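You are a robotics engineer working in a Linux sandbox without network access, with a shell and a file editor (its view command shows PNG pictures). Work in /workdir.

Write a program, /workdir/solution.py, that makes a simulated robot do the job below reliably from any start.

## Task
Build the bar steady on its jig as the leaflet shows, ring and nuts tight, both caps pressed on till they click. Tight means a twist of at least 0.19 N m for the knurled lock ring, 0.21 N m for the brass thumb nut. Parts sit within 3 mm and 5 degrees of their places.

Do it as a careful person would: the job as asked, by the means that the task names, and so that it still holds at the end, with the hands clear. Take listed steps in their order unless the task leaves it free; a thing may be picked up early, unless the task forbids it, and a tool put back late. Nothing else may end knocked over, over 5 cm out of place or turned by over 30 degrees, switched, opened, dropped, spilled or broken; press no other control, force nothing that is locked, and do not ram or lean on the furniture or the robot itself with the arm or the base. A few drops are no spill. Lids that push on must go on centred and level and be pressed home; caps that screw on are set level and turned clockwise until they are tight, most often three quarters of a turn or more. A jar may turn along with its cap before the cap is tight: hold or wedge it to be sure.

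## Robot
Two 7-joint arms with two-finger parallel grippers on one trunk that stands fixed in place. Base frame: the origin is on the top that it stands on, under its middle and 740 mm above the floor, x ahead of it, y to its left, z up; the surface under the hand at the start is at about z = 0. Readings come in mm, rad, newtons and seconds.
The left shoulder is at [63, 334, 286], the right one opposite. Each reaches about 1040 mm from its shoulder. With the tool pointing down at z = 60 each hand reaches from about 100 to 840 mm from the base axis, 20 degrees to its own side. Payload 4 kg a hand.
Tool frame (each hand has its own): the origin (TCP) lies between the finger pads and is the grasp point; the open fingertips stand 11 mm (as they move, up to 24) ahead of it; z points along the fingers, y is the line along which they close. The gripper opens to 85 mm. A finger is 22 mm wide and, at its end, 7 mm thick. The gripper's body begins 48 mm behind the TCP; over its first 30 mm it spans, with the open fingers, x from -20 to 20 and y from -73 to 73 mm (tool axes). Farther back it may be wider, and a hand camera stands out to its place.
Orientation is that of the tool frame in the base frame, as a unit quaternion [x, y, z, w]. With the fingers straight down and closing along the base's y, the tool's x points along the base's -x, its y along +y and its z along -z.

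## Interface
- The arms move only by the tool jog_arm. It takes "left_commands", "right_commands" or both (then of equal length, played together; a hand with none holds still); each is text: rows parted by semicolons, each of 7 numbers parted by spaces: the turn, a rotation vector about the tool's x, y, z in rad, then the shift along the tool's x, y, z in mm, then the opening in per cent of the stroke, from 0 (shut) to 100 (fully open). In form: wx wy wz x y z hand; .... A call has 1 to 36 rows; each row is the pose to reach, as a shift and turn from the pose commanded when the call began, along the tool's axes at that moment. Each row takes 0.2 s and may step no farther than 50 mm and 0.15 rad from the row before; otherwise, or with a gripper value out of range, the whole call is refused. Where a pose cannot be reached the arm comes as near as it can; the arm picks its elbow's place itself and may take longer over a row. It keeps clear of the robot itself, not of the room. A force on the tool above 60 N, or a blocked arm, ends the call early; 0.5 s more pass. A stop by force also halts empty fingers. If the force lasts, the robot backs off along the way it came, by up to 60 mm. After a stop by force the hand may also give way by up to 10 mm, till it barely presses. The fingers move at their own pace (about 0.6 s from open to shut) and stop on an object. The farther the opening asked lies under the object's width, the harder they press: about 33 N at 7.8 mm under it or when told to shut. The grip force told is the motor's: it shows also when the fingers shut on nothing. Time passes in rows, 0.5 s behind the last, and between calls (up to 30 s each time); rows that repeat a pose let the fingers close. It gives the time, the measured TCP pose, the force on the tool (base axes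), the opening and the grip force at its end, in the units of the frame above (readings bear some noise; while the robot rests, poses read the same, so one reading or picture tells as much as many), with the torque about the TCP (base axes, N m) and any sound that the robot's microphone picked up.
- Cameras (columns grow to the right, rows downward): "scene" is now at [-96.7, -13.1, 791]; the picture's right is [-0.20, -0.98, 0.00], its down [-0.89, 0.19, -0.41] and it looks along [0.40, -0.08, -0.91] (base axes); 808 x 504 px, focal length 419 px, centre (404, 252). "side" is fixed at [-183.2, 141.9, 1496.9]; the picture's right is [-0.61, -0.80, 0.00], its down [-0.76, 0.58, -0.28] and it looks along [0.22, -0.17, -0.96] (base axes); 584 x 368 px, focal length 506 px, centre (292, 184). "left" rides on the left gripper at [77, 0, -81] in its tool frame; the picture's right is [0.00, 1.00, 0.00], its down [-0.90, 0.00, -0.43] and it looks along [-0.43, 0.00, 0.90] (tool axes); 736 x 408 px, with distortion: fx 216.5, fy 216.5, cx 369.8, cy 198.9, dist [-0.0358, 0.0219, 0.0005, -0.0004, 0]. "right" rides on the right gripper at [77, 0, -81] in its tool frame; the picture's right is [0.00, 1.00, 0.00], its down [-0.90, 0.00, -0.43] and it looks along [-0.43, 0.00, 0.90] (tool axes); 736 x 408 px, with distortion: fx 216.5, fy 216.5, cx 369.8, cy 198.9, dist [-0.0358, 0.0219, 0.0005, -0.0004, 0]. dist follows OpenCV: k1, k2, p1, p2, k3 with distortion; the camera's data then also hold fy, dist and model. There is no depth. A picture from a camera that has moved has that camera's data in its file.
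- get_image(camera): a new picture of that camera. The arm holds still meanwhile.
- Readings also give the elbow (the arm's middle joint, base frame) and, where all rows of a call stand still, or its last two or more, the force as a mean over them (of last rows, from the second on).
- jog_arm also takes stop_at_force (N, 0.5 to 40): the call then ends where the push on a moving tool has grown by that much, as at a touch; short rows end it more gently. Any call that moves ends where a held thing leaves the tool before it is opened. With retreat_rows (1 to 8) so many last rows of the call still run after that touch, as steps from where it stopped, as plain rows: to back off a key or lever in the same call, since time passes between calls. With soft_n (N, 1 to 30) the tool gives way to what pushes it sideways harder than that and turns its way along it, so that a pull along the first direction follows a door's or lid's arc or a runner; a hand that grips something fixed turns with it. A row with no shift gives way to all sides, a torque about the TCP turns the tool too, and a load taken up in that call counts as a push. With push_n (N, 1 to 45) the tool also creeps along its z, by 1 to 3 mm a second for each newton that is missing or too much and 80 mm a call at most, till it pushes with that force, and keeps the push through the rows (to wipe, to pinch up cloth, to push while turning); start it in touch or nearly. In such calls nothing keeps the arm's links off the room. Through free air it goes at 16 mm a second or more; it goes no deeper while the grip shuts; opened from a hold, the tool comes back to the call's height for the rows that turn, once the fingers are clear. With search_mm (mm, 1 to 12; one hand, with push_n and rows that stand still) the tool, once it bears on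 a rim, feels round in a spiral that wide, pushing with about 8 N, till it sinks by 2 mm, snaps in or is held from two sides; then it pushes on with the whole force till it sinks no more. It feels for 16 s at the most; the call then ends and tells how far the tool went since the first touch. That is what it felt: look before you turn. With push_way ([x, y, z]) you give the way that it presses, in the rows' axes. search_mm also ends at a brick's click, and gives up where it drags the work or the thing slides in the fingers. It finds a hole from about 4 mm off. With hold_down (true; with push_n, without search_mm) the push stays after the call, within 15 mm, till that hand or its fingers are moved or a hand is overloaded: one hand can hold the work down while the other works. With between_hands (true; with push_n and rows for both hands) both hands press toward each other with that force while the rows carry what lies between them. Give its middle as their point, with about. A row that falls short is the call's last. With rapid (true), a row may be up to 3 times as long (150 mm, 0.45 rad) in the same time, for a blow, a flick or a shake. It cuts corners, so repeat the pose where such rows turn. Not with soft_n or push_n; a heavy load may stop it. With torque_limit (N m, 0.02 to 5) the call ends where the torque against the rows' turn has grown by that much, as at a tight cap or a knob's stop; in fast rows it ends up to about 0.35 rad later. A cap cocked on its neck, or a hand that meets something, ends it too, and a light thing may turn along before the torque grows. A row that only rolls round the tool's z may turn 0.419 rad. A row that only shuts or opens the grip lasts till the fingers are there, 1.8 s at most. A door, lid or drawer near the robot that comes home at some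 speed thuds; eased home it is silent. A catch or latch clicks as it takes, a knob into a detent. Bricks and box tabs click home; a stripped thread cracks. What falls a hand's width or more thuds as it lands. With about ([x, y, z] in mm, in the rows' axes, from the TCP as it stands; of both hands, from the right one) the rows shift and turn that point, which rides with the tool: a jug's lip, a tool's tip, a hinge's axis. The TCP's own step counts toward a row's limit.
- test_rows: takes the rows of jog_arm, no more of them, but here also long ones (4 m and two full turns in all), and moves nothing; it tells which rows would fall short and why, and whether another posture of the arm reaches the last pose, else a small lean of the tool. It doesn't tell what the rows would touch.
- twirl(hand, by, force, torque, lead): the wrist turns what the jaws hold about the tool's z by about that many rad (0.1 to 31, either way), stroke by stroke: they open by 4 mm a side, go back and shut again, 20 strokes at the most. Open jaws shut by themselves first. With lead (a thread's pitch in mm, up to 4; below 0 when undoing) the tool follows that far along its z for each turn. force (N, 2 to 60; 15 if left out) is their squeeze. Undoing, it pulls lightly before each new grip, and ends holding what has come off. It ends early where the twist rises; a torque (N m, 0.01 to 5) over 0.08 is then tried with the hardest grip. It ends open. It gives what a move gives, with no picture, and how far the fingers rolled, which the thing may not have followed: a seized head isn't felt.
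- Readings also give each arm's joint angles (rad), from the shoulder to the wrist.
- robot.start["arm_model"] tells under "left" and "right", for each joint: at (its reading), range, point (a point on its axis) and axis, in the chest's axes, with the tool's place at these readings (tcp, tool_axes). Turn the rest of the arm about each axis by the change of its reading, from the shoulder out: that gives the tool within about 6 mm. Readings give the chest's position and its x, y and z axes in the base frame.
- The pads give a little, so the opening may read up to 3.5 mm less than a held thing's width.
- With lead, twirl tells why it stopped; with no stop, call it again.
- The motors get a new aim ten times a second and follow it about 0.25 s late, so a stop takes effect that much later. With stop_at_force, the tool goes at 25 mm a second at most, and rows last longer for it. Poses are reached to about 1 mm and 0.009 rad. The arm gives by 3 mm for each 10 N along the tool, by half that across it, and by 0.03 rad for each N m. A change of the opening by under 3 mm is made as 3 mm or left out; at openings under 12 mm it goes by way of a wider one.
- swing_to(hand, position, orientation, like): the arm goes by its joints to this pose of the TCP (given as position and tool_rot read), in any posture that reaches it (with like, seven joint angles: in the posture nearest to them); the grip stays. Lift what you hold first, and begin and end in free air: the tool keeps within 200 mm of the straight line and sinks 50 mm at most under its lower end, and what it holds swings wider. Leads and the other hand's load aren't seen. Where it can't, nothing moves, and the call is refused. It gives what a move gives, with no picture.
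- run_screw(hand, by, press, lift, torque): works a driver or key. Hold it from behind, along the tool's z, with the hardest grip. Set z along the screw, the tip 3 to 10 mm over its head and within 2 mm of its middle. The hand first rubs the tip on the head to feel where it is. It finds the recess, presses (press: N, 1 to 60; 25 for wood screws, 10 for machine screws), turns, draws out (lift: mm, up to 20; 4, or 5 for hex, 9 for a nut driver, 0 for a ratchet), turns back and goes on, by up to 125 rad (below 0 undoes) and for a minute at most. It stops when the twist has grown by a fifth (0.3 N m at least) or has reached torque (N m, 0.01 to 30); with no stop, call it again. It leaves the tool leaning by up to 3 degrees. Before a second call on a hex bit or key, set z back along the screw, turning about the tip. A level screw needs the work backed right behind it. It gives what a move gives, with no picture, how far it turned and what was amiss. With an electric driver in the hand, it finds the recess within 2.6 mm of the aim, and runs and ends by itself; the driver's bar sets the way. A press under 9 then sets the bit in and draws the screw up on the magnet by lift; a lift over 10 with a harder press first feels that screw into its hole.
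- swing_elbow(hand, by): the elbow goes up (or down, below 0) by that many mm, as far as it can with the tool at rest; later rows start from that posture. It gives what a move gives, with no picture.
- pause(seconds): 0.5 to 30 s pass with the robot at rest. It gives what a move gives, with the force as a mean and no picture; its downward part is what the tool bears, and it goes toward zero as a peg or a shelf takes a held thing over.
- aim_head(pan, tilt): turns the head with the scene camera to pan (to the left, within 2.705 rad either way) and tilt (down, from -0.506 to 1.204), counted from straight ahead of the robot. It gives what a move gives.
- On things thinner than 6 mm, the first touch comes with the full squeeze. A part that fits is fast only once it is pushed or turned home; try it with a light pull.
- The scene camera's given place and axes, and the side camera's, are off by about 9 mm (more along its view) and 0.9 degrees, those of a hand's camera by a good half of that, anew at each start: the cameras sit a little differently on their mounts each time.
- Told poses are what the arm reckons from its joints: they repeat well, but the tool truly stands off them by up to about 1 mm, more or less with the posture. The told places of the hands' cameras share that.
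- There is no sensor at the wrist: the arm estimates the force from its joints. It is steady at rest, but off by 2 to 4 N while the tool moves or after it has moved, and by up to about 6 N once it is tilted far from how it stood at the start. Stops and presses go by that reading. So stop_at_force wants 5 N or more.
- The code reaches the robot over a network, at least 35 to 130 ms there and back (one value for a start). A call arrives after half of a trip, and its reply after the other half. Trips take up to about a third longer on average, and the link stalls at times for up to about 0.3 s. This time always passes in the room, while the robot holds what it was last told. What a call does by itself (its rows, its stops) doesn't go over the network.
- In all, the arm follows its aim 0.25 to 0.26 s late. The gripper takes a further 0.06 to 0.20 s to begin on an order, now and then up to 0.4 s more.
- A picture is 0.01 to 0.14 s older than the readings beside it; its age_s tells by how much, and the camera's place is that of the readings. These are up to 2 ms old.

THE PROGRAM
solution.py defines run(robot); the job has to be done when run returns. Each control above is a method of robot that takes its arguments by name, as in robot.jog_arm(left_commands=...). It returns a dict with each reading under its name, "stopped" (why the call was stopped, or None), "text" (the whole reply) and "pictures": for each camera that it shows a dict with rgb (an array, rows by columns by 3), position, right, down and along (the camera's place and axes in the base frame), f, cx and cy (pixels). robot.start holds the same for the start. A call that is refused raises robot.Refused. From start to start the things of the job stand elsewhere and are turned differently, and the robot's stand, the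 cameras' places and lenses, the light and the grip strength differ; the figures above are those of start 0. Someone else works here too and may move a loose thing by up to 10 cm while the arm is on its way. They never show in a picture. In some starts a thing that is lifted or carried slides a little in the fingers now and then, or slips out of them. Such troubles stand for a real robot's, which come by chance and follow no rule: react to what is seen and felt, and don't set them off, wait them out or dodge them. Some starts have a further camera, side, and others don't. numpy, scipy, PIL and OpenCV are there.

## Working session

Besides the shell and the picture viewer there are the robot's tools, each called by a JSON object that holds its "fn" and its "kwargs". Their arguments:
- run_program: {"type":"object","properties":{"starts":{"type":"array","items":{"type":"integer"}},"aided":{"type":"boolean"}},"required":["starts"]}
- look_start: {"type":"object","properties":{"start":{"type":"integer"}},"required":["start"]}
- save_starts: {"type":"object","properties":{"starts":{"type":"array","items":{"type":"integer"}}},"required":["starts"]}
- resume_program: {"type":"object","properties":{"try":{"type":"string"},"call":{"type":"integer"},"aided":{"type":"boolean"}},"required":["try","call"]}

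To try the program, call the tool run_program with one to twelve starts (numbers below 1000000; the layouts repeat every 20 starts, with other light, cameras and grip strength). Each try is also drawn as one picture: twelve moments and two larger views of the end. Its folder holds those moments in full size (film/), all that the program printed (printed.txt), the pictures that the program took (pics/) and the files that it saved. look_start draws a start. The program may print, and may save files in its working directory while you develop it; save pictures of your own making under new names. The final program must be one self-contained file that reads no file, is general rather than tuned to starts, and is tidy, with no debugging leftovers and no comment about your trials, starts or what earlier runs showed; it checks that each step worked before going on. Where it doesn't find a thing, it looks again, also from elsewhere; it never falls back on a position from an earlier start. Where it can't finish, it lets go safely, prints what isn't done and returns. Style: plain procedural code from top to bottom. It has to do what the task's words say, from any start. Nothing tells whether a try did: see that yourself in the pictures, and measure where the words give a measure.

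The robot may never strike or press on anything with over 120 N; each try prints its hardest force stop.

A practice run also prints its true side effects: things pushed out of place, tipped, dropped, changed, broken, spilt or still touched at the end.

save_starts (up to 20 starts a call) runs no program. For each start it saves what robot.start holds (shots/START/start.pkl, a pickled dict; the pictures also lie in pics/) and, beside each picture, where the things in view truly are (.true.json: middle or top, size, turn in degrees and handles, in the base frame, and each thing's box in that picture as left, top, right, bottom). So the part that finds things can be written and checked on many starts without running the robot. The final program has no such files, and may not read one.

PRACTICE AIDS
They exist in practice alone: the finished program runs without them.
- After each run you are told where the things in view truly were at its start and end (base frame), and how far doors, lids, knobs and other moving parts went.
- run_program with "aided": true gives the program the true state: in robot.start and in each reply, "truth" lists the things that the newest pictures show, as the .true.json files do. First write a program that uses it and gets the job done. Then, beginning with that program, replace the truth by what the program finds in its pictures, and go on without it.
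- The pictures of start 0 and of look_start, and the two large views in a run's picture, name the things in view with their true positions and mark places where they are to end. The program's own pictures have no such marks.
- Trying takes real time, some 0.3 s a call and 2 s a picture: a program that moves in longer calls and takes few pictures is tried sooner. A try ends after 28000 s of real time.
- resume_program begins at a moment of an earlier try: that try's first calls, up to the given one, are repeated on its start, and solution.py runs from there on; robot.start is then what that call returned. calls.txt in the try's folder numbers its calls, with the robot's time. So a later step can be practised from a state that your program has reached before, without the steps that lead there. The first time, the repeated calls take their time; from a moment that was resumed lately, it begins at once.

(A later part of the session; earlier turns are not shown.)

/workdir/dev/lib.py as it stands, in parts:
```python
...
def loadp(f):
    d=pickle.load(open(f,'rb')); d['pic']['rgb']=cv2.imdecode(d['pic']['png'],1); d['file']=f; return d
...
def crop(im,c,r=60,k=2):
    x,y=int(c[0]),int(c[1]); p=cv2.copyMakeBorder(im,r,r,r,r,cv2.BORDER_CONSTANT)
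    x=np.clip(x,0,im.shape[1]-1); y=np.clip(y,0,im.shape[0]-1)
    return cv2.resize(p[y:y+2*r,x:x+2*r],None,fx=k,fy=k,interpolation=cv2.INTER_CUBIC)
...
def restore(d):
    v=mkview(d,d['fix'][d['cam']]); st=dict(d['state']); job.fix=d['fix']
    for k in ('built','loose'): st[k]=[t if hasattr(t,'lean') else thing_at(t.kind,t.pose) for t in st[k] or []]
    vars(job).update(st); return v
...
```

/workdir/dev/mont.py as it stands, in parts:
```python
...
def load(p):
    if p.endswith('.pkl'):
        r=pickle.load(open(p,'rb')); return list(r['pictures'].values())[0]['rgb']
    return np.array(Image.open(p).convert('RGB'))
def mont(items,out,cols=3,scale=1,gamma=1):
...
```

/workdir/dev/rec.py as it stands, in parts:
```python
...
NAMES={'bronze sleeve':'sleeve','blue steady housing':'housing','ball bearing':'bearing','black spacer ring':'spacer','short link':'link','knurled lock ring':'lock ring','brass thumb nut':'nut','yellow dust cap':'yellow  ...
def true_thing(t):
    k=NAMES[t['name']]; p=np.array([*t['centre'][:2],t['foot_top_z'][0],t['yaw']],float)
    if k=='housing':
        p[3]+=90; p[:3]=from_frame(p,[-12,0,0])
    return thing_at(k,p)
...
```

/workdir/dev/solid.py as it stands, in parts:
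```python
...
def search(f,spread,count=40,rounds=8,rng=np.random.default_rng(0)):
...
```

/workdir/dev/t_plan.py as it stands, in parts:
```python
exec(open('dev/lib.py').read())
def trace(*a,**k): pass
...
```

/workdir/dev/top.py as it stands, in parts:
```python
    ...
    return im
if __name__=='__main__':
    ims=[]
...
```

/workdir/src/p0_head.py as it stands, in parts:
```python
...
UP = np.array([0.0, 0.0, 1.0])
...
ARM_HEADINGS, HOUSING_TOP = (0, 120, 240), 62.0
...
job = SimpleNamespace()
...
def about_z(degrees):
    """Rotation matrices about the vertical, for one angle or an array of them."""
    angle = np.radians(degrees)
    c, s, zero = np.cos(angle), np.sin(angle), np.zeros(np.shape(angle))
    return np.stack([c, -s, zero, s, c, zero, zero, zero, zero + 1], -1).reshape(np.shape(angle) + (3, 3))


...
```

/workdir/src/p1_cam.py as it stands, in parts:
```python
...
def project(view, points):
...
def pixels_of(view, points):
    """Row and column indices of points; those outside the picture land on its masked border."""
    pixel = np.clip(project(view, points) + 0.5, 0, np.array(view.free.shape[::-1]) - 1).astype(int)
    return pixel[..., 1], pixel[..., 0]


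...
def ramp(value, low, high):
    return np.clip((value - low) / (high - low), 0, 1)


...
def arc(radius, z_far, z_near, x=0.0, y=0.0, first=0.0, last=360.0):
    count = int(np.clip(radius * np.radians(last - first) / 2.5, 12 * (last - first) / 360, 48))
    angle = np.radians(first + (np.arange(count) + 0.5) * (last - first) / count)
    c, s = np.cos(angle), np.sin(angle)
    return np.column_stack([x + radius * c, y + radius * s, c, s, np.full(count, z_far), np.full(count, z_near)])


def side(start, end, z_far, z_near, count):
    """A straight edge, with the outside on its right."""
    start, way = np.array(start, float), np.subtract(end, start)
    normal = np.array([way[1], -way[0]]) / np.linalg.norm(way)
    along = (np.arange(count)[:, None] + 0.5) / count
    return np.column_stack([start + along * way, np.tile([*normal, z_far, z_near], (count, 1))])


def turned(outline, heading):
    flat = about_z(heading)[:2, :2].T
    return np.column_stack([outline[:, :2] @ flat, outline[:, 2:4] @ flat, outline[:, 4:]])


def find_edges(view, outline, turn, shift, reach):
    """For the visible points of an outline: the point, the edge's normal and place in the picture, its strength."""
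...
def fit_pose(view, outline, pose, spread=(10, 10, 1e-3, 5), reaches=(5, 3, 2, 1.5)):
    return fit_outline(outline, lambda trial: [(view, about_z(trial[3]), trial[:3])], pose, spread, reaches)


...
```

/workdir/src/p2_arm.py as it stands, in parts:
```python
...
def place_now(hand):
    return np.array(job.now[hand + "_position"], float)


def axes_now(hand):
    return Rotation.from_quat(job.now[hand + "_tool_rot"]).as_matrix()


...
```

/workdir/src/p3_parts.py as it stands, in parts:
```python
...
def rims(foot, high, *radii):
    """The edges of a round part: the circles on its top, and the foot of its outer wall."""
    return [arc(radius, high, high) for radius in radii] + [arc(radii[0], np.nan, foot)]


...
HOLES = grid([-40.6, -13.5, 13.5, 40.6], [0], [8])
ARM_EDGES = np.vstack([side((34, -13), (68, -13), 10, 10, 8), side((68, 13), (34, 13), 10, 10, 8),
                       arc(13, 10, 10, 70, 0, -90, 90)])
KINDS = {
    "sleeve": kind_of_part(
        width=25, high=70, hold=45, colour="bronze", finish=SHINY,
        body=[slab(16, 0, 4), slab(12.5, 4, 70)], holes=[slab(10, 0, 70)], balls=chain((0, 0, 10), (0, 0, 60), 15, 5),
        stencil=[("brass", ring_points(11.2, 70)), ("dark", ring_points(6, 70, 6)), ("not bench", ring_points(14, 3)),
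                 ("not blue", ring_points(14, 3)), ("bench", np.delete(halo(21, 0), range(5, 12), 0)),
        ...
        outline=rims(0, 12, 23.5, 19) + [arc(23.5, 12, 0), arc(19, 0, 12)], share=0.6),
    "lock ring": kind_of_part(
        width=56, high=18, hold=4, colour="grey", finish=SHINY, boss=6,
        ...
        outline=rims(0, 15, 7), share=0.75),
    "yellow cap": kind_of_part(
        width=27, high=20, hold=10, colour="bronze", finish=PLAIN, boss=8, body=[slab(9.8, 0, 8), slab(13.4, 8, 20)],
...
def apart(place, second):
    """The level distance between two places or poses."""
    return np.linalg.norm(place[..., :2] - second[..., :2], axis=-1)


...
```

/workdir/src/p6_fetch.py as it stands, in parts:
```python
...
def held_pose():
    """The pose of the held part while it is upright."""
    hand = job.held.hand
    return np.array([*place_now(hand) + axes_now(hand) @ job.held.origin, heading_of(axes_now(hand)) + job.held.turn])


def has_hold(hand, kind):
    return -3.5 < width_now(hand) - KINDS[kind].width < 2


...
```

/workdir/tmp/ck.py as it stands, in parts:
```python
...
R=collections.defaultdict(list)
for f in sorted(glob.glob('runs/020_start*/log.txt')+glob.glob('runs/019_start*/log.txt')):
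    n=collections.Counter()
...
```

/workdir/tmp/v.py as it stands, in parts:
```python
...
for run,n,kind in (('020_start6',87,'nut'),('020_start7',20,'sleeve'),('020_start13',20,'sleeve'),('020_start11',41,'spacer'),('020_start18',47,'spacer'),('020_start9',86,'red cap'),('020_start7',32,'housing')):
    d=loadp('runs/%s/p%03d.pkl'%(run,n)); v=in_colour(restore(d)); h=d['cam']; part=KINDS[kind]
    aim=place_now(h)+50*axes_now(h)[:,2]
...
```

View /workdir/tmp/a.png

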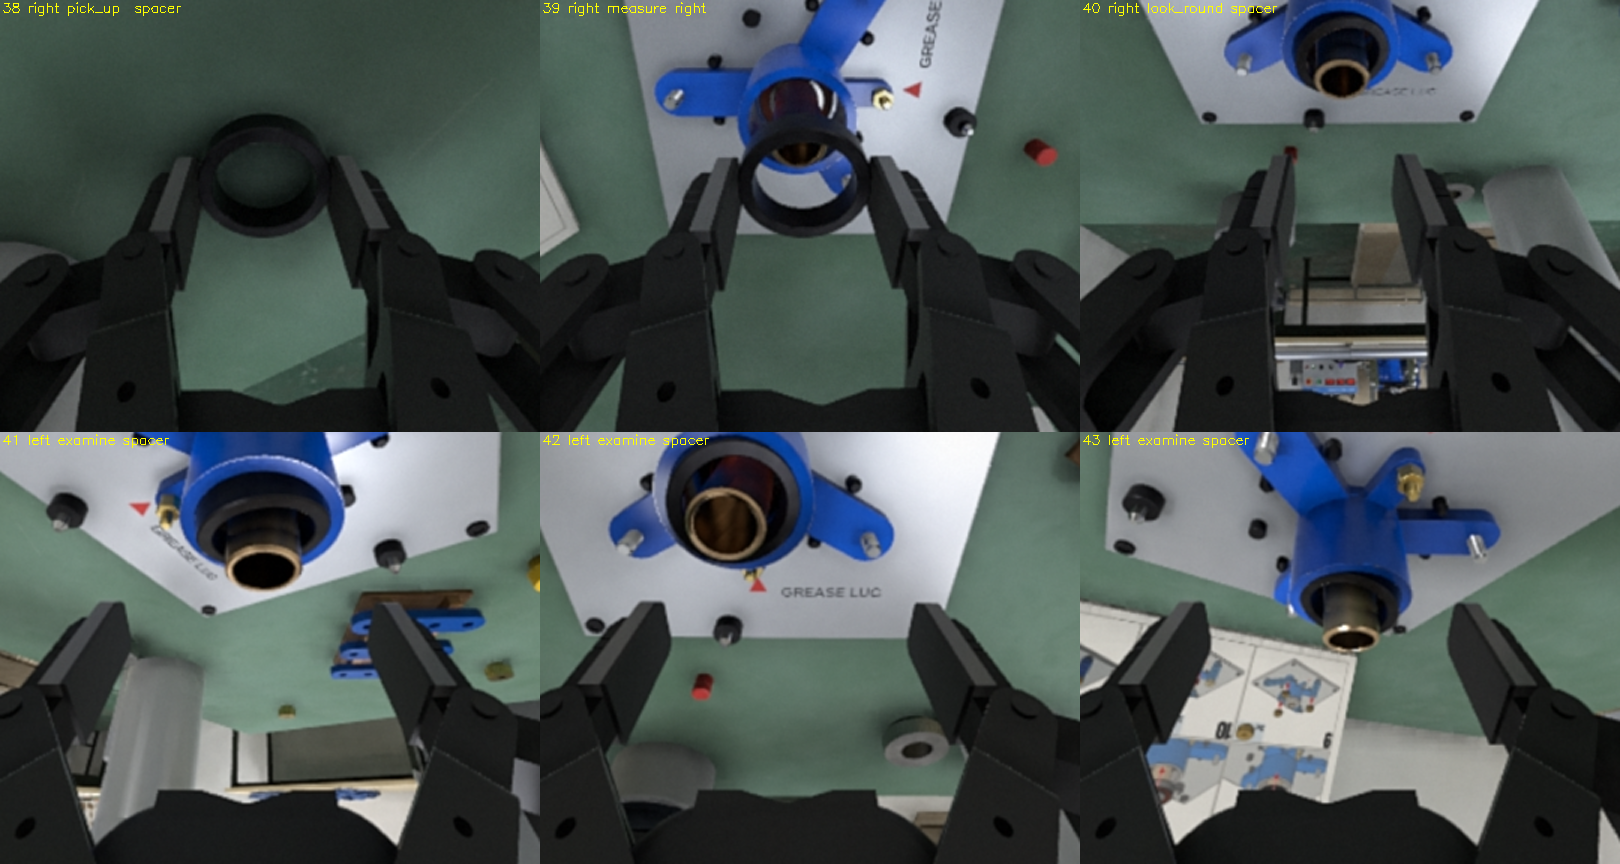

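```bash
cd /workdir; cat > dev/t_sp.py <<'E'
exec(open('dev/lib.py').read())
import re
def trace(*a,**k): pass
def lines(run): return open(run+'/log.txt').read().split('\n')
def pos(l):
    m=re.search(r' [lr] t[\d.]+ \[([^]]*)\]',l); return np.array(m.group(1).split(','),float) if m else None
rows=[]
for run in sorted(glob.glob('runs/022_*'))+sorted(glob.glob('runs/020_*')):
    L=lines(run)
    for i,l in enumerate(L):
        if l.startswith('## measure') and l.split()[2] in sys.argv[1:]:
            n=int(re.search(r' p(\d\d\d)',L[i-1]).group(1)); d=loadp(run+'/p%03d.pkl'%n)
            k=next((k for k in range(i,i+14) if L[k].startswith('## touch')),None)
            if k is None: continue
            hover,touch,after=pos(L[i+1]),pos(L[k-1]),pos(L[k+1])
            if after is None: continue
            v=restore(d); h=d['cam']; X=axes_now(h)[:,0]; Y=axes_now(h)[:,1]
            held=d['state']['held']; origin=held.origin if hasattr(held,'origin') else None
            rows.append(dict(run=run,n=n,hover=hover,touch=touch,after=after,X=X,Y=Y,l=l))
            miss=re.search(r'miss=\[([^]]*)\]',L[k]); miss=np.array(miss.group(1).split(),float) if miss else np.zeros(3)
            print(run[5:],n,h,l.split()[2],'defl x %.1f y %.1f'%((touch-after)@X,(touch-after)@Y),'miss x %.1f y %.1f z %.1f'%(miss[:3]@X,miss[:3]@Y,miss[2]),'org',origin, l[l.index('slide'):])
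pickle.dump(rows,open('tmp/sp.pkl','wb'))
E
python3 dev/t_sp.py spacer
```

```text
022_start0 34 right spacer defl x -0.1 y -0.1 miss x 0.0 y -0.3 z 0.2 org [-0.39  0.   26.3 ] slide=1.15 share=0.59 jig=[ 0.22  0.13  0.08 -0.04]
022_start10 35 right spacer defl x 0.3 y -0.1 miss x 0.8 y -0.3 z -2.0 org [-0.75  0.   27.1 ] slide=1.28 share=0.51 jig=[-0.17 -0.08 -0.02  0.11]
022_start11 36 right spacer defl x -0.0 y -0.0 miss x -0.5 y -0.1 z -1.6 org [-1.48  0.   26.4 ] slide=1.63 share=0.51 jig=[ 0.06  0.22 -0.17  0.03]
022_start12 39 right spacer defl x 1.2 y -0.2 miss x 0.8 y -0.3 z -0.5 org [ 1.41  0.   27.31] slide=0.26 share=0.46 jig=[ 1.35 -0.28  0.09 -0.31]
022_start13 63 left spacer defl x 0.0 y 0.0 miss x 0.2 y -0.4 z 0.1 org [ 0.12  0.   27.  ] slide=0.37 share=0.47 jig=[-0.04 -0.88 -0.01  0.18]
022_start18 41 right spacer defl x 1.0 y 0.2 miss x 0.4 y -0.1 z 0.1 org [ 0.08  0.   26.3 ] slide=0.11 share=0.56 jig=[-0.34  0.56  0.51 -0.34]
022_start4 34 right spacer defl x 1.0 y 0.3 miss x 0.1 y -0.4 z -0.8 org [ 0.38  0.   27.  ] slide=0.16 share=0.51 jig=[-0.19 -0.17  0.08  0.03]
022_start6 40 right spacer defl x 0.0 y 0.0 miss x -0.0 y 0.5 z -1.9 org [-0.72  0.   26.7 ] slide=1.69 share=0.7 jig=[ 0.1   0.28 -0.06  0.04]
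020_start10 35 right spacer defl x -0.3 y 0.1 miss x 0.1 y 0.2 z -1.7 org None slide=-1.94 share=0.55 jig=[ 0.15  0.34 -0.32 -0.27]
020_start11 42 right spacer defl x 1.6 y -0.8 miss x 2.1 y -0.3 z 1.7 org None slide=-11.82 share=0.35 jig=[ 0.18  0.22 -0.18 -0.03]
020_start13 53 left spacer defl x -0.0 y -0.0 miss x 0.8 y -0.4 z 0.3 org None slide=0.2 share=0.48 jig=[-0.31 -0.56 -0.25  0.46]
020_start14 35 left spacer defl x 0.0 y 0.1 miss x 0.6 y 0.2 z -0.3 org None slide=-0.64 share=0.49 jig=[-0.38  0.83  0.09 -0.22]
020_start18 53 right spacer defl x 0.0 y 0.0 miss x -0.7 y -0.3 z -1.6 org None slide=-1.48 share=0.66 jig=[-0.38  0.26  0.55 -0.17]
020_start4 41 left spacer defl x 0.0 y -0.0 miss x -0.0 y 0.2 z -2.5 org None slide=-1.9 share=0.65 jig=[ 0.62 -0.14 -0.06  0.03]
020_start5 64 right spacer defl x 0.1 y 0.0 miss x 0.0 y -0.2 z -4.8 org None slide=-6.71 share=0.54 jig=[ 0.16  0.28 -0.16  0.02]
020_start6 40 right spacer defl x 0.3 y -0.0 miss x 0.5 y 0.2 z -0.7 org None slide=-0.45 share=0.57 jig=[-0.2   0.1   0.25 -0.04]
020_start7 43 right spacer defl x 0.1 y -0.3 miss x -0.3 y -0.4 z -2.3 org None slide=-2.34 share=0.62 jig=[0.57 0.03 0.14 0.28]
020_start8 35 right spacer defl x 0.0 y -0.0 miss x 0.6 y 0.5 z 0.0 org None slide=-0.58 share=0.4 jig=[ 0.47  0.65 -0.16 -1.3 ]
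020_start9 40 right spacer defl x 0.0 y -0.1 miss x -0.1 y -0.4 z -0.2 org None slide=0.13 share=0.47 jig=[ 0.26 -0.07  0.8   0.04]
```

```bash
cd /workdir; cat > dev/t_sp2.py <<'E'
exec(open('dev/lib.py').read())
def trace(*a,**k): pass
R=pickle.load(open('tmp/sp.pkl','rb')); ims=[]
for r in R[:8]:
    d=loadp(r['run']+'/p%03d.pkl'%r['n']); v=restore(d); h=d['cam']; pose=held_pose(); part=KINDS['spacer']
    X=axes_now(h)[:,0]; Y=axes_now(h)[:,1]
    p2,share=fit_pose(v,part.outline,pose,(2,2,1e-3,1e-3),(3,2,1.5))
    p3,share3=fit_pose(v,part.outline,pose,(2,2,3,1e-3),(3,2,1.5))
    T=[t for t in d['truth'] if 'spacer' in t['name']][0]
    loc=lambda p: (np.array(p[:3])-place_now(h))@axes_now(h)
    print(r['run'][5:],'org',job.held.origin,'fit',loc(p2),'%.2f'%share,'free z',loc(p3),'%.2f'%share3,'true',loc(np.array(T['centre'])-6*UP))
    c=project(v,pose[:3]+6*UP); K=4; im=crop(d['pic']['rgb'],c,55,K); im=(255*(im/255.)**0.6).astype(np.uint8)
    pts,nr,found,s=find_edges(v,part.outline,about_z(p2[3]),p2[:3],1.5)
    for q in project(v,pts@about_z(p2[3]).T+p2[:3]):
        q=(q-(c.astype(int)-55)+0.5)*K-0.5; cv2.circle(im,tuple(np.round(q).astype(int)),1,(0,255,0),-1)
    ims.append(im)
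mont(ims,'tmp/a.png',cols=4)
E
python3 dev/t_sp2.py
```

```text
022_start0 org [-0.39  0.   26.3 ] fit [ 0.45  0.22 26.3 ] 0.48 free z [-2.03 -0.26 29.1 ] 0.73 true [-0.9   0.08 26.2 ]
022_start10 org [-0.75  0.   27.1 ] fit [-0.41 -0.74 27.09] 0.46 free z [-3.43  0.15 30.95] 0.79 true [-0.69  0.68 27.3 ]
022_start11 org [-1.48  0.   26.4 ] fit [-1.42 -0.33 26.4 ] 0.41 free z [-3.95  0.34 30.28] 0.73 true [-0.41  0.52 25.7 ]
022_start12 org [ 1.41  0.   27.31] fit [ 1.62  0.35 27.31] 0.46 free z [-2.14  0.44 30.84] 0.68 true [ 0.29  0.07 26.6 ]
022_start13 org [ 0.12  0.   27.  ] fit [-0.14 -0.29 27.  ] 0.49 free z [-3.16  0.44 30.46] 0.77 true [-1.24  0.   26.4 ]
022_start18 org [ 0.08  0.   26.3 ] fit [-0.2  0.5 26.3] 0.53 free z [-3.49 -0.17 29.54] 0.73 true [-0.96 -0.6  26.4 ]
022_start4 org [ 0.38  0.   27.  ] fit [ 0.41  0.34 27.  ] 0.54 free z [-2.27  0.64 29.77] 0.74 true [-0.22  0.4  26.5 ]
022_start6 org [-0.72  0.   26.7 ] fit [ 0.3  -0.65 26.7 ] 0.52 free z [-2.96  0.02 30.62] 0.79 true [-0.3  -0.58 26.8 ]
```

View /workdir/tmp/a.png

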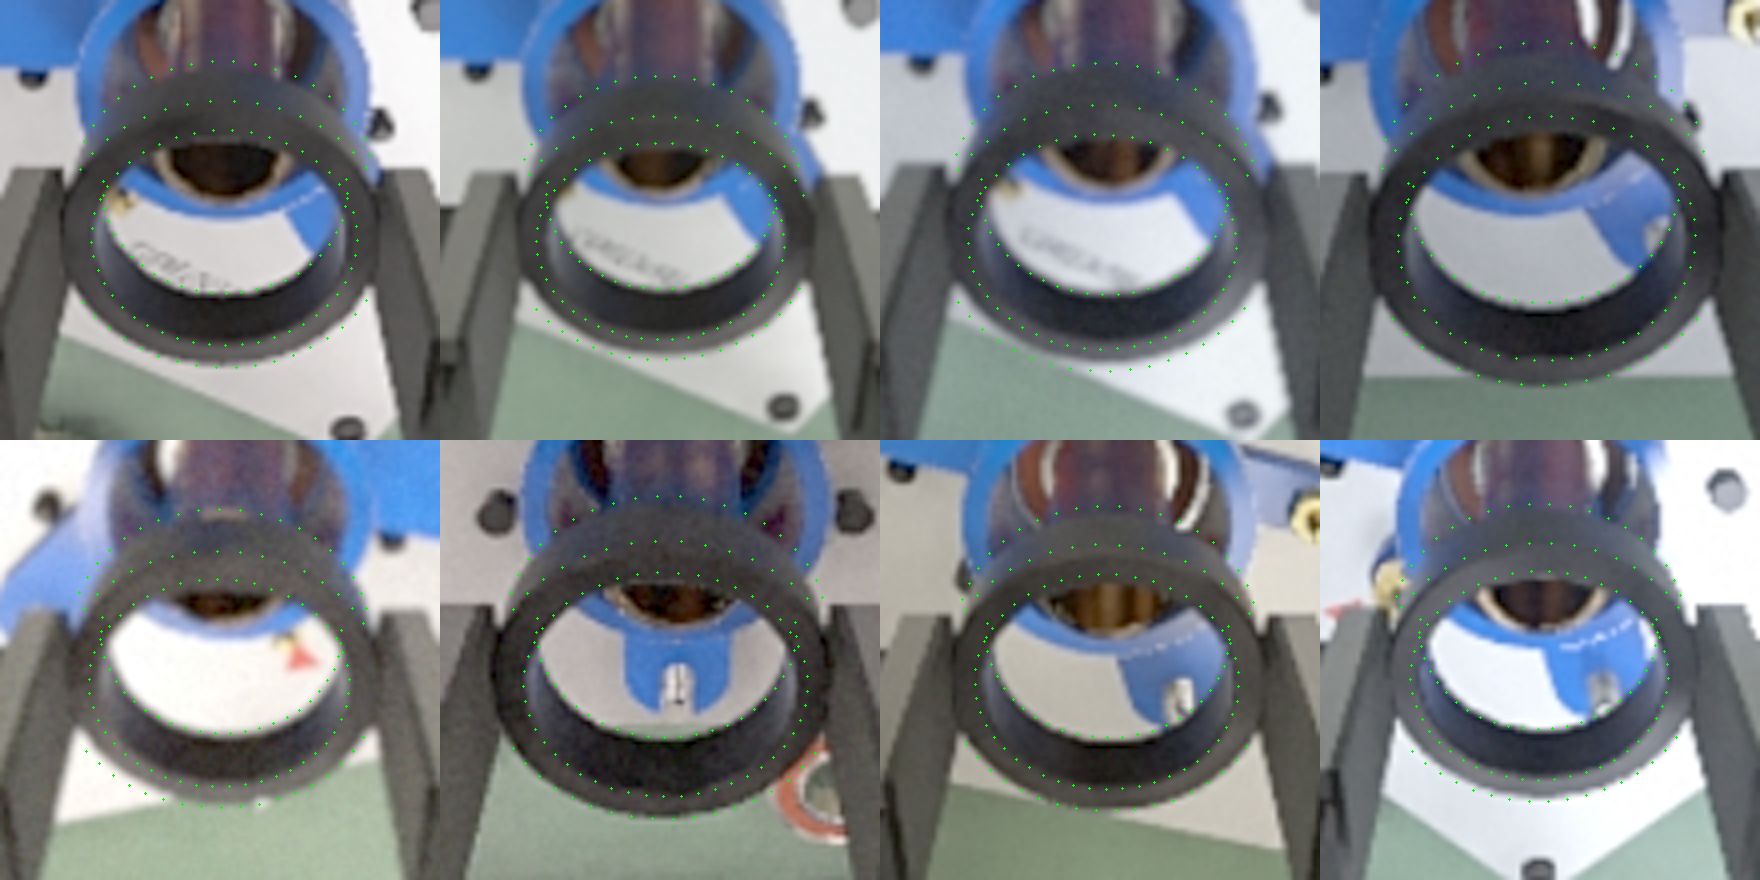

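```bash
cd /workdir; cat > dev/t_outl.py <<'E'
exec(open('dev/lib.py').read())
def trace(*a,**k): pass
kind=sys.argv[1]
D=[]
for f in sorted(glob.glob('runs/022_*/p*.pkl')):
    d=pickle.load(open(f,'rb'))
    if d['tag'].startswith('measure') and d['state']['held'] and d['state']['held'].kind==kind:
        d=loadp(f); v=restore(d); h=d['cam']; D.append((v,held_pose(),axes_now(h),f,d))
print(len(D))
def prof(groups,show=True):
    # mean signed gradient profile along normal for each group (near / far), after fit
    pass
part=KINDS[kind]
def score(v,outline,pose):
    pts,nr,found,s=find_edges(v,outline,about_z(pose[3]),pose[:3],1.0)
    miss=((project(v,pts@about_z(pose[3]).T+pose[:3])-found)*nr).sum(1)
    return (np.exp(-(miss/0.5)**2)*ramp(s,4,14)).mean()
def total(outline):
    S=[];X=[]
    for v,pose,A,f,d in D:
        best=max(((score(v,outline,p),p) for p in [fit_pose(v,outline,pose+[*(A[:,0]*dx),0],(1,1,1e-3,1e-3),(1.5,1))[0] for dx in (-1.5,0,1.5)]),key=lambda t:t[0])
        S.append(best[0]); X.append((best[1]-pose)[:3]@A[:,0])
    return np.mean(S),np.array(X)
if kind=='spacer':
    for ro in (22.2,22.6,23,23.4):
        for ri in (17.5,18,18.5,19):
            print(ro,ri,'%.3f'%total(np.vstack([arc(ro,12,0),arc(ri,0,12),arc(ri,12,np.nan),arc(ro,np.nan,12)]))[0],end=' | ')
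        print()
E
python3 dev/t_outl.py spacer; sed -n 1,5p dev/t_near.py
```

```text
8
22.2 17.5 0.260 | 22.2 18 0.381 | 22.2 18.5 0.380 | 22.2 19 0.253 | 
22.6 17.5 0.276 | 22.6 18 0.409 | 22.6 18.5 0.419 | 22.6 19 0.300 | 
23 17.5 0.300 | 23 18 0.388 | 23 18.5 0.390 | 23 19 0.356 | 
23.4 17.5 0.280 | 23.4 18 0.347 | 23.4 18.5 0.346 | 23.4 19 0.303 | 
exec(open('dev/lib.py').read())
import collections
R=collections.defaultdict(list); G=collections.defaultdict(list); T0=time.time(); miss=[]; false=[]; n=0
for run in sys.argv[1:]:
    for d in allp(run+'/p*.pkl',('come_close','pick_up')):
```

```bash
cd /workdir; cat > dev/t_outl.py <<'E'
exec(open('dev/lib.py').read())
def trace(*a,**k): pass
def data(kind):
    D={'measure':[],'close':[],'grip':[]}
    for f in sorted(glob.glob('runs/022_*/p*.pkl')):
        d=pickle.load(open(f,'rb')); st=d['state']
        tag='measure' if d['tag'].startswith('measure') and st['held'] and st['held'].kind==kind else 'close' if d['tag'].replace('  ',' ').strip()=='come_close '+kind else 'grip' if d['tag'].replace('  ',' ').strip()=='pick_up '+kind else None
        if not tag: continue
        d=loadp(f); v=restore(d); h=d['cam']
        T=[t for t in d['truth'] if NAMES.get(t['name'])==kind]
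        if not T: continue
        aim=place_now(h)+axes_now(h)[:,2]*(110 if tag=='close' else 20)
        t=min(T,key=lambda t:np.linalg.norm(t['centre']-aim)); true=true_thing(t).pose
        if t['tilt']>2 or apart(true,aim)>30: continue
        if tag=='measure':
            pose=held_pose()
            if abs(pose[2]-true[2])>1.7: continue
        else: pose=true*[1,1,0,1]+[0,0,round(true[2]),0]
        if tag=='grip' and not has_hold(h,kind): continue
        D[tag].append((v,pose,axes_now(h),true))
    return D
def offsets(v,g,pose,reach=1.5):
    T=about_z(pose[3]); eye=(v.place-pose[:3])@T; out=[]
    facing=((eye[:2]-g[:,:2])*g[:,2:4]).sum(1)>0
    for m in (~facing,facing):
        o=g[m]; z=o[:,5] if m is facing else o[:,4]; ok=np.isfinite(z); o=o[ok]; z=z[ok]
        if len(o): ok=v.free[pixels_of(v,np.column_stack([o[:,:2],z])@T.T+pose[:3])]; o=o[ok]
        if not len(o): out.append(np.zeros((0,2))); continue
        pts,nr,found,s=find_edges(v,o,T,pose[:3],reach)
        p0=project(v,pts@T.T+pose[:3]); dp=(project(v,(pts+np.column_stack([o[:,2:4],0*o[:,0]]))@T.T+pose[:3])-p0)
        out.append(np.column_stack([((found-p0)*nr).sum(1)/(dp*nr).sum(1),s]))
    return out
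def report(kind,groups,D=None):
    D=D or data(kind); outline=np.vstack(groups); per=KINDS[kind].period
    for tag,items in D.items():
        O=[[[],[]] for g in groups]; E=[]; S=[]
        for v,pose,A,true in items:
            X=A[:,0]*[1,1,0]; X/=np.linalg.norm(X)
            p,share=max((fit_pose(v,outline,pose+[*(X*dx),0],(1.5,1.5,1e-3,2 if per else 1e-3),(2,1.5,1.5)) for dx in (-1.5,0,1.5)),key=lambda t:t[1])
            E.append([(p-true)[:3]@X,(p-true)[:3]@A[:,1]]); S.append(share)
            for k,g in enumerate(groups):
                for j,o in enumerate(offsets(v,g,p)): O[k][j].append(o)
        if not items: continue
        print(kind,tag,len(items),'share %.2f min %.2f'%(np.mean(S),min(S)),'err',np.mean(E,0),'sd',np.std(E,0))
        txt=''
        for k,g in enumerate(groups):
            for j in (0,1):
                o=np.vstack(O[k][j])
                if len(o):
                    good=o[:,1]>7
                    txt+=' %d%s %+.2f(%.2f) %d%%'%(k,'fn'[j],np.median(o[good,0]) if good.any() else 0,np.subtract(*np.percentile(o[good,0],[75,25])) if good.any() else 0,100*good.mean())
            txt+=' |'
        print('   ',txt)
    return D
N=np.nan
if __name__=='__main__':
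  G={'spacer':[arc(22.8,12,0),arc(18.3,0,12),arc(18.3,12,N),arc(22.8,N,12)],
   'bearing':rims(0,12,23.5,20.8,15.2,12.6),
   'sleeve':[arc(12.5, 70, 70), arc(10, 70, 70), arc(16, np.nan, 1.5)],
   'housing':[arc(29.3, 50, 50), arc(23.7, 50, 50), np.vstack([turned(ARM_EDGES, turn) for turn in ARM_HEADINGS])],
   'lock ring':rims(6,18,28,13),'nut':rims(5,16,14,4.2),'red cap':rims(0,15,7),'yellow cap':rims(8,20,13.4),
   'link':[np.vstack([side((-40, -12.5), (40, -12.5), 8, 8, 14), side((40, 12.5), (-40, 12.5), 8, 8, 14)]),np.vstack([arc(12.5, 8, 8, 40.8, 0, -90, 90), arc(12.5, 8, 8, -40.8, 0, 90, 270)]),np.vstack([arc(4.35, 8, 8, x) for x in HOLES[:, 0]])]}
  for k in sys.argv[1:] or G: report(k,G[k])
E
python3 dev/t_outl.py
```

```text
spacer measure 8 share 0.77 min 0.70 err [0.22 0.09] sd [0.42 0.39]
     0f -0.23(0.21) 100% 0n +0.21(0.35) 74% | 1f +0.23(0.50) 92% 1n -0.14(0.32) 93% | 2f -0.12(0.40) 94% | 3n +0.48(1.03) 61% |
spacer close 11 share 0.88 min 0.83 err [-0.04 -0.08] sd [0.49 0.45]
     0f +0.34(0.48) 98% 0n +0.19(0.29) 100% | 1f -0.07(0.48) 96% 1n -0.36(0.60) 91% | 2f -0.18(0.42) 97% | 3n -0.12(0.65) 95% |
spacer grip 9 share 0.83 min 0.74 err [0.19 0.18] sd [0.57 0.35]
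     0f -0.11(0.27) 95% 0n +0.03(0.26) 88% | 1f +0.05(0.36) 78% 1n -0.04(0.48) 77% | 2f -0.09(0.31) 94% | 3n -0.18(0.52) 76% |
bearing measure 15 share 0.74 min 0.61 err [0.44 0.  ] sd [0.46 0.39]
     0f -0.33(0.52) 86% 0n +0.19(0.34) 94% | 1f +0.00(0.75) 98% 1n -0.13(0.34) 97% | 2f -0.06(0.33) 94% 2n +0.03(0.58) 100% | 3f -0.03(0.88) 96% 3n +0.00(0.42) 95% | 4n -0.35(0.31) 97% |
bearing close 25 share 0.91 min 0.74 err [ 0.57 -0.16] sd [0.49 0.32]
     0f -0.36(0.45) 98% 0n -0.13(0.44) 99% | 1f -0.31(0.44) 100% 1n -0.13(0.42) 100% | 2f +0.12(0.58) 100% 2n +0.02(0.32) 99% | 3f -0.24(0.37) 100% 3n -0.10(0.31) 98% | 4n -0.47(0.73) 85% |
bearing grip 17 share 0.79 min 0.68 err [0.59 0.04] sd [0.4  0.53]
     0f -0.54(0.34) 93% 0n +0.13(0.25) 98% | 1f -0.03(0.55) 100% 1n -0.21(0.26) 97% | 2f +0.04(0.26) 97% 2n +0.03(0.45) 100% | 3f -0.15(0.51) 100% 3n -0.05(0.28) 99% | 4n -0.33(0.37) 40% |
sleeve measure 7 share 0.79 min 0.68 err [ 0.34 -0.06] sd [0.34 0.27]
     0f -0.54(0.36) 64% 0n +0.17(0.23) 96% | 1f +0.09(0.19) 100% 1n -0.13(0.21) 96% | 2n -0.02(0.56) 96% |
sleeve close 10 share 0.80 min 0.74 err [ 0.25 -0.03] sd [0.78 0.34]
     0f -0.51(0.45) 91% 0n -0.43(0.52) 100% | 1f -0.21(0.32) 100% 1n -0.25(0.33) 98% | 2n -0.24(1.20) 98% |
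sleeve grip 10 share 0.82 min 0.73 err [ 0.78 -0.09] sd [0.33 0.42]
     0f -0.57(0.28) 92% 0n +0.17(0.20) 94% | 1f +0.09(0.24) 100% 1n -0.20(0.30) 100% | 2n -0.11(0.40) 97% |
housing measure 8 share 0.61 min 0.50 err [0.62 0.37] sd [0.65 0.81]
     0f -0.35(0.37) 100% 0n -0.28(0.48) 67% | 1f +0.00(0.43) 99% 1n +0.00(0.36) 96% | 2f +0.13(0.50) 56% 2n +0.20(0.55) 48% |
housing close 9 share 0.75 min 0.72 err [ 0.4  -0.07] sd [0.95 0.79]
     0f +0.05(0.52) 98% 0n -0.03(0.31) 99% | 1f -0.21(0.26) 100% 1n -0.17(0.24) 100% | 2f +0.49(0.96) 86% 2n +0.62(1.06) 75% |
housing grip 8 share 0.66 min 0.58 err [ 0.57 -0.06] sd [0.92 0.88]
     0f -0.26(0.77) 92% 0n -0.10(0.36) 85% | 1f -0.07(0.26) 99% 1n -0.00(0.23) 98% | 2f +0.11(0.46) 50% 2n +0.05(0.44) 46% |
lock ring measure 7 share 0.70 min 0.60 err [-0.11  0.2 ] sd [0.6  0.39]
     0f -0.26(0.41) 89% 0n +0.04(0.38) 85% | 1f +0.44(0.28) 94% 1n +0.23(0.76) 75% | 2n +0.01(0.36) 100% |
lock ring close 12 share 0.91 min 0.84 err [-0.18 -0.08] sd [0.62 0.3 ]
     0f -0.18(0.30) 99% 0n -0.02(0.28) 100% | 1f +0.41(0.28) 100% 1n +0.51(0.29) 100% | 2n -0.45(0.61) 77% |
lock ring grip 8 share 0.66 min 0.58 err [-0.43  0.2 ] sd [0.55 0.15]
     0f -0.27(0.40) 96% 0n -0.05(0.34) 87% | 1f +0.42(0.37) 91% 1n +0.66(0.28) 74% | 2n -0.04(0.35) 47% |
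nut measure 21 share 0.87 min 0.70 err [ 0.11 -0.02] sd [0.5  0.63]
     0f -0.33(0.36) 98% 0n -0.07(0.33) 97% | 1f -0.09(0.22) 100% 1n -0.02(0.17) 100% | 2n -0.23(0.39) 98% |
nut close 26 share 0.92 min 0.81 err [ 0.02 -0.13] sd [0.55 0.42]
     0f -0.21(0.31) 100% 0n -0.04(0.27) 100% | 1f -0.37(0.30) 100% 1n -0.17(0.32) 100% | 2n -0.40(0.78) 89% |
nut grip 23 share 0.94 min 0.85 err [-0.04 -0.11] sd [0.54 0.58]
     0f -0.29(0.28) 100% 0n -0.13(0.30) 100% | 1f -0.10(0.17) 100% 1n -0.02(0.22) 100% | 2n -0.18(0.35) 91% |
red cap measure 7 share 0.63 min 0.53 err [0.23 0.02] sd [0.85 0.35]
     0f -0.21(0.50) 63% 0n -0.31(0.62) 70% | 1n -0.02(0.54) 94% |
red cap close 9 share 0.86 min 0.64 err [0.3  0.26] sd [0.44 0.39]
     0f -0.60(0.47) 98% 0n -0.03(0.64) 100% | 1n -0.30(0.31) 100% |
red cap grip 8 share 0.69 min 0.57 err [0.76 0.08] sd [0.8 0.3]
     0f -0.07(0.17) 75% 0n +0.08(0.51) 71% | 1n -0.22(0.75) 86% |
yellow cap measure 7 share 0.63 min 0.45 err [ 0.67 -0.11] sd [0.81 0.37]
     0f -0.12(0.51) 85% 0n -0.01(0.37) 76% | 1n -0.33(0.70) 89% |
yellow cap close 8 share 0.78 min 0.71 err [0.45 0.13] sd [0.38 0.42]
     0f -0.25(0.34) 100% 0n +0.01(0.26) 100% | 1n -0.79(0.64) 60% |
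yellow cap grip 7 share 0.67 min 0.58 err [0.95 0.17] sd [0.47 0.28]
     0f -0.16(0.40) 100% 0n +0.08(0.31) 86% | 1n -0.52(0.58) 87% |
link measure 17 share 0.87 min 0.63 err [ 0.4  -0.01] sd [0.42 0.21]
     0f +0.27(0.23) 99% | 1f +0.07(0.31) 96% 1n +0.07(0.24) 94% | 2f +0.05(0.41) 99% 2n +0.02(0.42) 98% |
link close 32 share 0.94 min 0.73 err [ 0.13 -0.03] sd [0.39 0.43]
     0f +0.44(0.29) 100% | 1f +0.02(0.28) 100% 1n +0.13(0.30) 100% | 2f -0.21(0.39) 100% 2n -0.27(0.47) 99% |
link grip 25 share 0.88 min 0.80 err [ 0.31 -0.13] sd [0.48 0.37]
     0f +0.43(0.23) 98% | 1f +0.07(0.34) 100% 1n +0.16(0.22) 95% | 2f -0.00(0.34) 100% 2n -0.08(0.27) 100% |
```

```bash
cd /workdir; cat > dev/t_outl2.py <<'E'
exec(open('dev/t_outl.py').read().split("if __name__")[0])
ARM2=np.vstack([side((34, -13.3), (68, -13.3), 9.5, 9.5, 8), side((68, 13.3), (34, 13.3), 9.5, 9.5, 8), arc(13.3, 9.5, 9.5, 70, 0, -90, 90)])
G={'spacer':[arc(22.8,11.8,0),arc(18.2,0,11.8),arc(18.2,11.8,N),arc(22.8,N,11.8)],
   'bearing':rims(0,11.4,23.3,20.7,15.2,12.5),
   'sleeve':[arc(12.3, 69.5, 69.5), arc(9.9, 69.5, 69.5), arc(15.9, np.nan, 1.5)],
   'housing':[arc(29.1, 49.5, 49.5), arc(23.6, 49.5, 49.5), np.vstack([turned(ARM2, turn) for turn in ARM_HEADINGS])],
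   'lock ring':rims(6,18,27.9,13.4),'nut':rims(5,16,13.8,4.1),'red cap':rims(0,14.3,6.8),'yellow cap':rims(8,19.2,13.3),
   'link':[np.vstack([side((-40, -12.8), (40, -12.8), 7.6, 7.6, 14), side((40, 12.8), (-40, 12.8), 7.6, 7.6, 14)]),np.vstack([arc(12.6, 7.6,7.6, 40.8, 0, -90, 90), arc(12.6, 7.6, 7.6, -40.8, 0, 90, 270)]),np.vstack([arc(4.3, 7.6, 7.6, x) for x in HOLES[:, 0]])]}
for k in sys.argv[1:] or G: report(k,G[k])
E
python3 dev/t_outl2.py | grep share
```

```text
spacer measure 8 share 0.78 min 0.71 err [0.09 0.09] sd [0.42 0.39]
spacer close 11 share 0.88 min 0.78 err [-0.13 -0.07] sd [0.48 0.43]
spacer grip 9 share 0.84 min 0.76 err [0.05 0.19] sd [0.57 0.36]
bearing measure 15 share 0.79 min 0.67 err [0.22 0.05] sd [0.42 0.38]
bearing close 25 share 0.94 min 0.85 err [ 0.35 -0.15] sd [0.53 0.31]
bearing grip 17 share 0.82 min 0.72 err [0.26 0.07] sd [0.42 0.52]
sleeve measure 7 share 0.77 min 0.68 err [ 0.01 -0.07] sd [0.41 0.21]
sleeve close 10 share 0.88 min 0.76 err [0.2 0. ] sd [0.3  0.35]
sleeve grip 10 share 0.79 min 0.69 err [ 0.55 -0.07] sd [0.3  0.44]
housing measure 8 share 0.62 min 0.56 err [0.33 0.34] sd [0.58 0.83]
housing close 9 share 0.81 min 0.73 err [ 0.29 -0.06] sd [0.93 0.76]
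housing grip 8 share 0.65 min 0.56 err [ 0.19 -0.03] sd [0.94 0.89]
lock ring measure 7 share 0.86 min 0.81 err [0.05 0.14] sd [0.61 0.38]
lock ring close 12 share 0.94 min 0.81 err [-0.14 -0.09] sd [0.63 0.29]
lock ring grip 8 share 0.91 min 0.82 err [-0.27  0.09] sd [0.49 0.4 ]
nut measure 21 share 0.94 min 0.78 err [ 0.17 -0.02] sd [0.52 0.62]
nut close 26 share 0.93 min 0.87 err [ 0.08 -0.13] sd [0.55 0.42]
nut grip 23 share 0.96 min 0.91 err [ 0.03 -0.13] sd [0.54 0.58]
red cap measure 7 share 0.88 min 0.80 err [0.39 0.16] sd [0.62 0.47]
red cap close 9 share 0.96 min 0.84 err [0.3 0.3] sd [0.37 0.46]
red cap grip 8 share 0.88 min 0.76 err [ 0.73 -0.07] sd [0.39 0.32]
yellow cap measure 7 share 0.86 min 0.73 err [ 0.42 -0.05] sd [0.44 0.23]
yellow cap close 8 share 0.83 min 0.75 err [0.18 0.12] sd [0.31 0.41]
yellow cap grip 7 share 0.92 min 0.85 err [0.43 0.01] sd [0.34 0.17]
link measure 17 share 0.89 min 0.66 err [ 0.14 -0.  ] sd [0.42 0.23]
link close 32 share 0.97 min 0.86 err [-0.05 -0.04] sd [0.37 0.45]
link grip 25 share 0.96 min 0.90 err [ 0.05 -0.12] sd [0.47 0.37]
```

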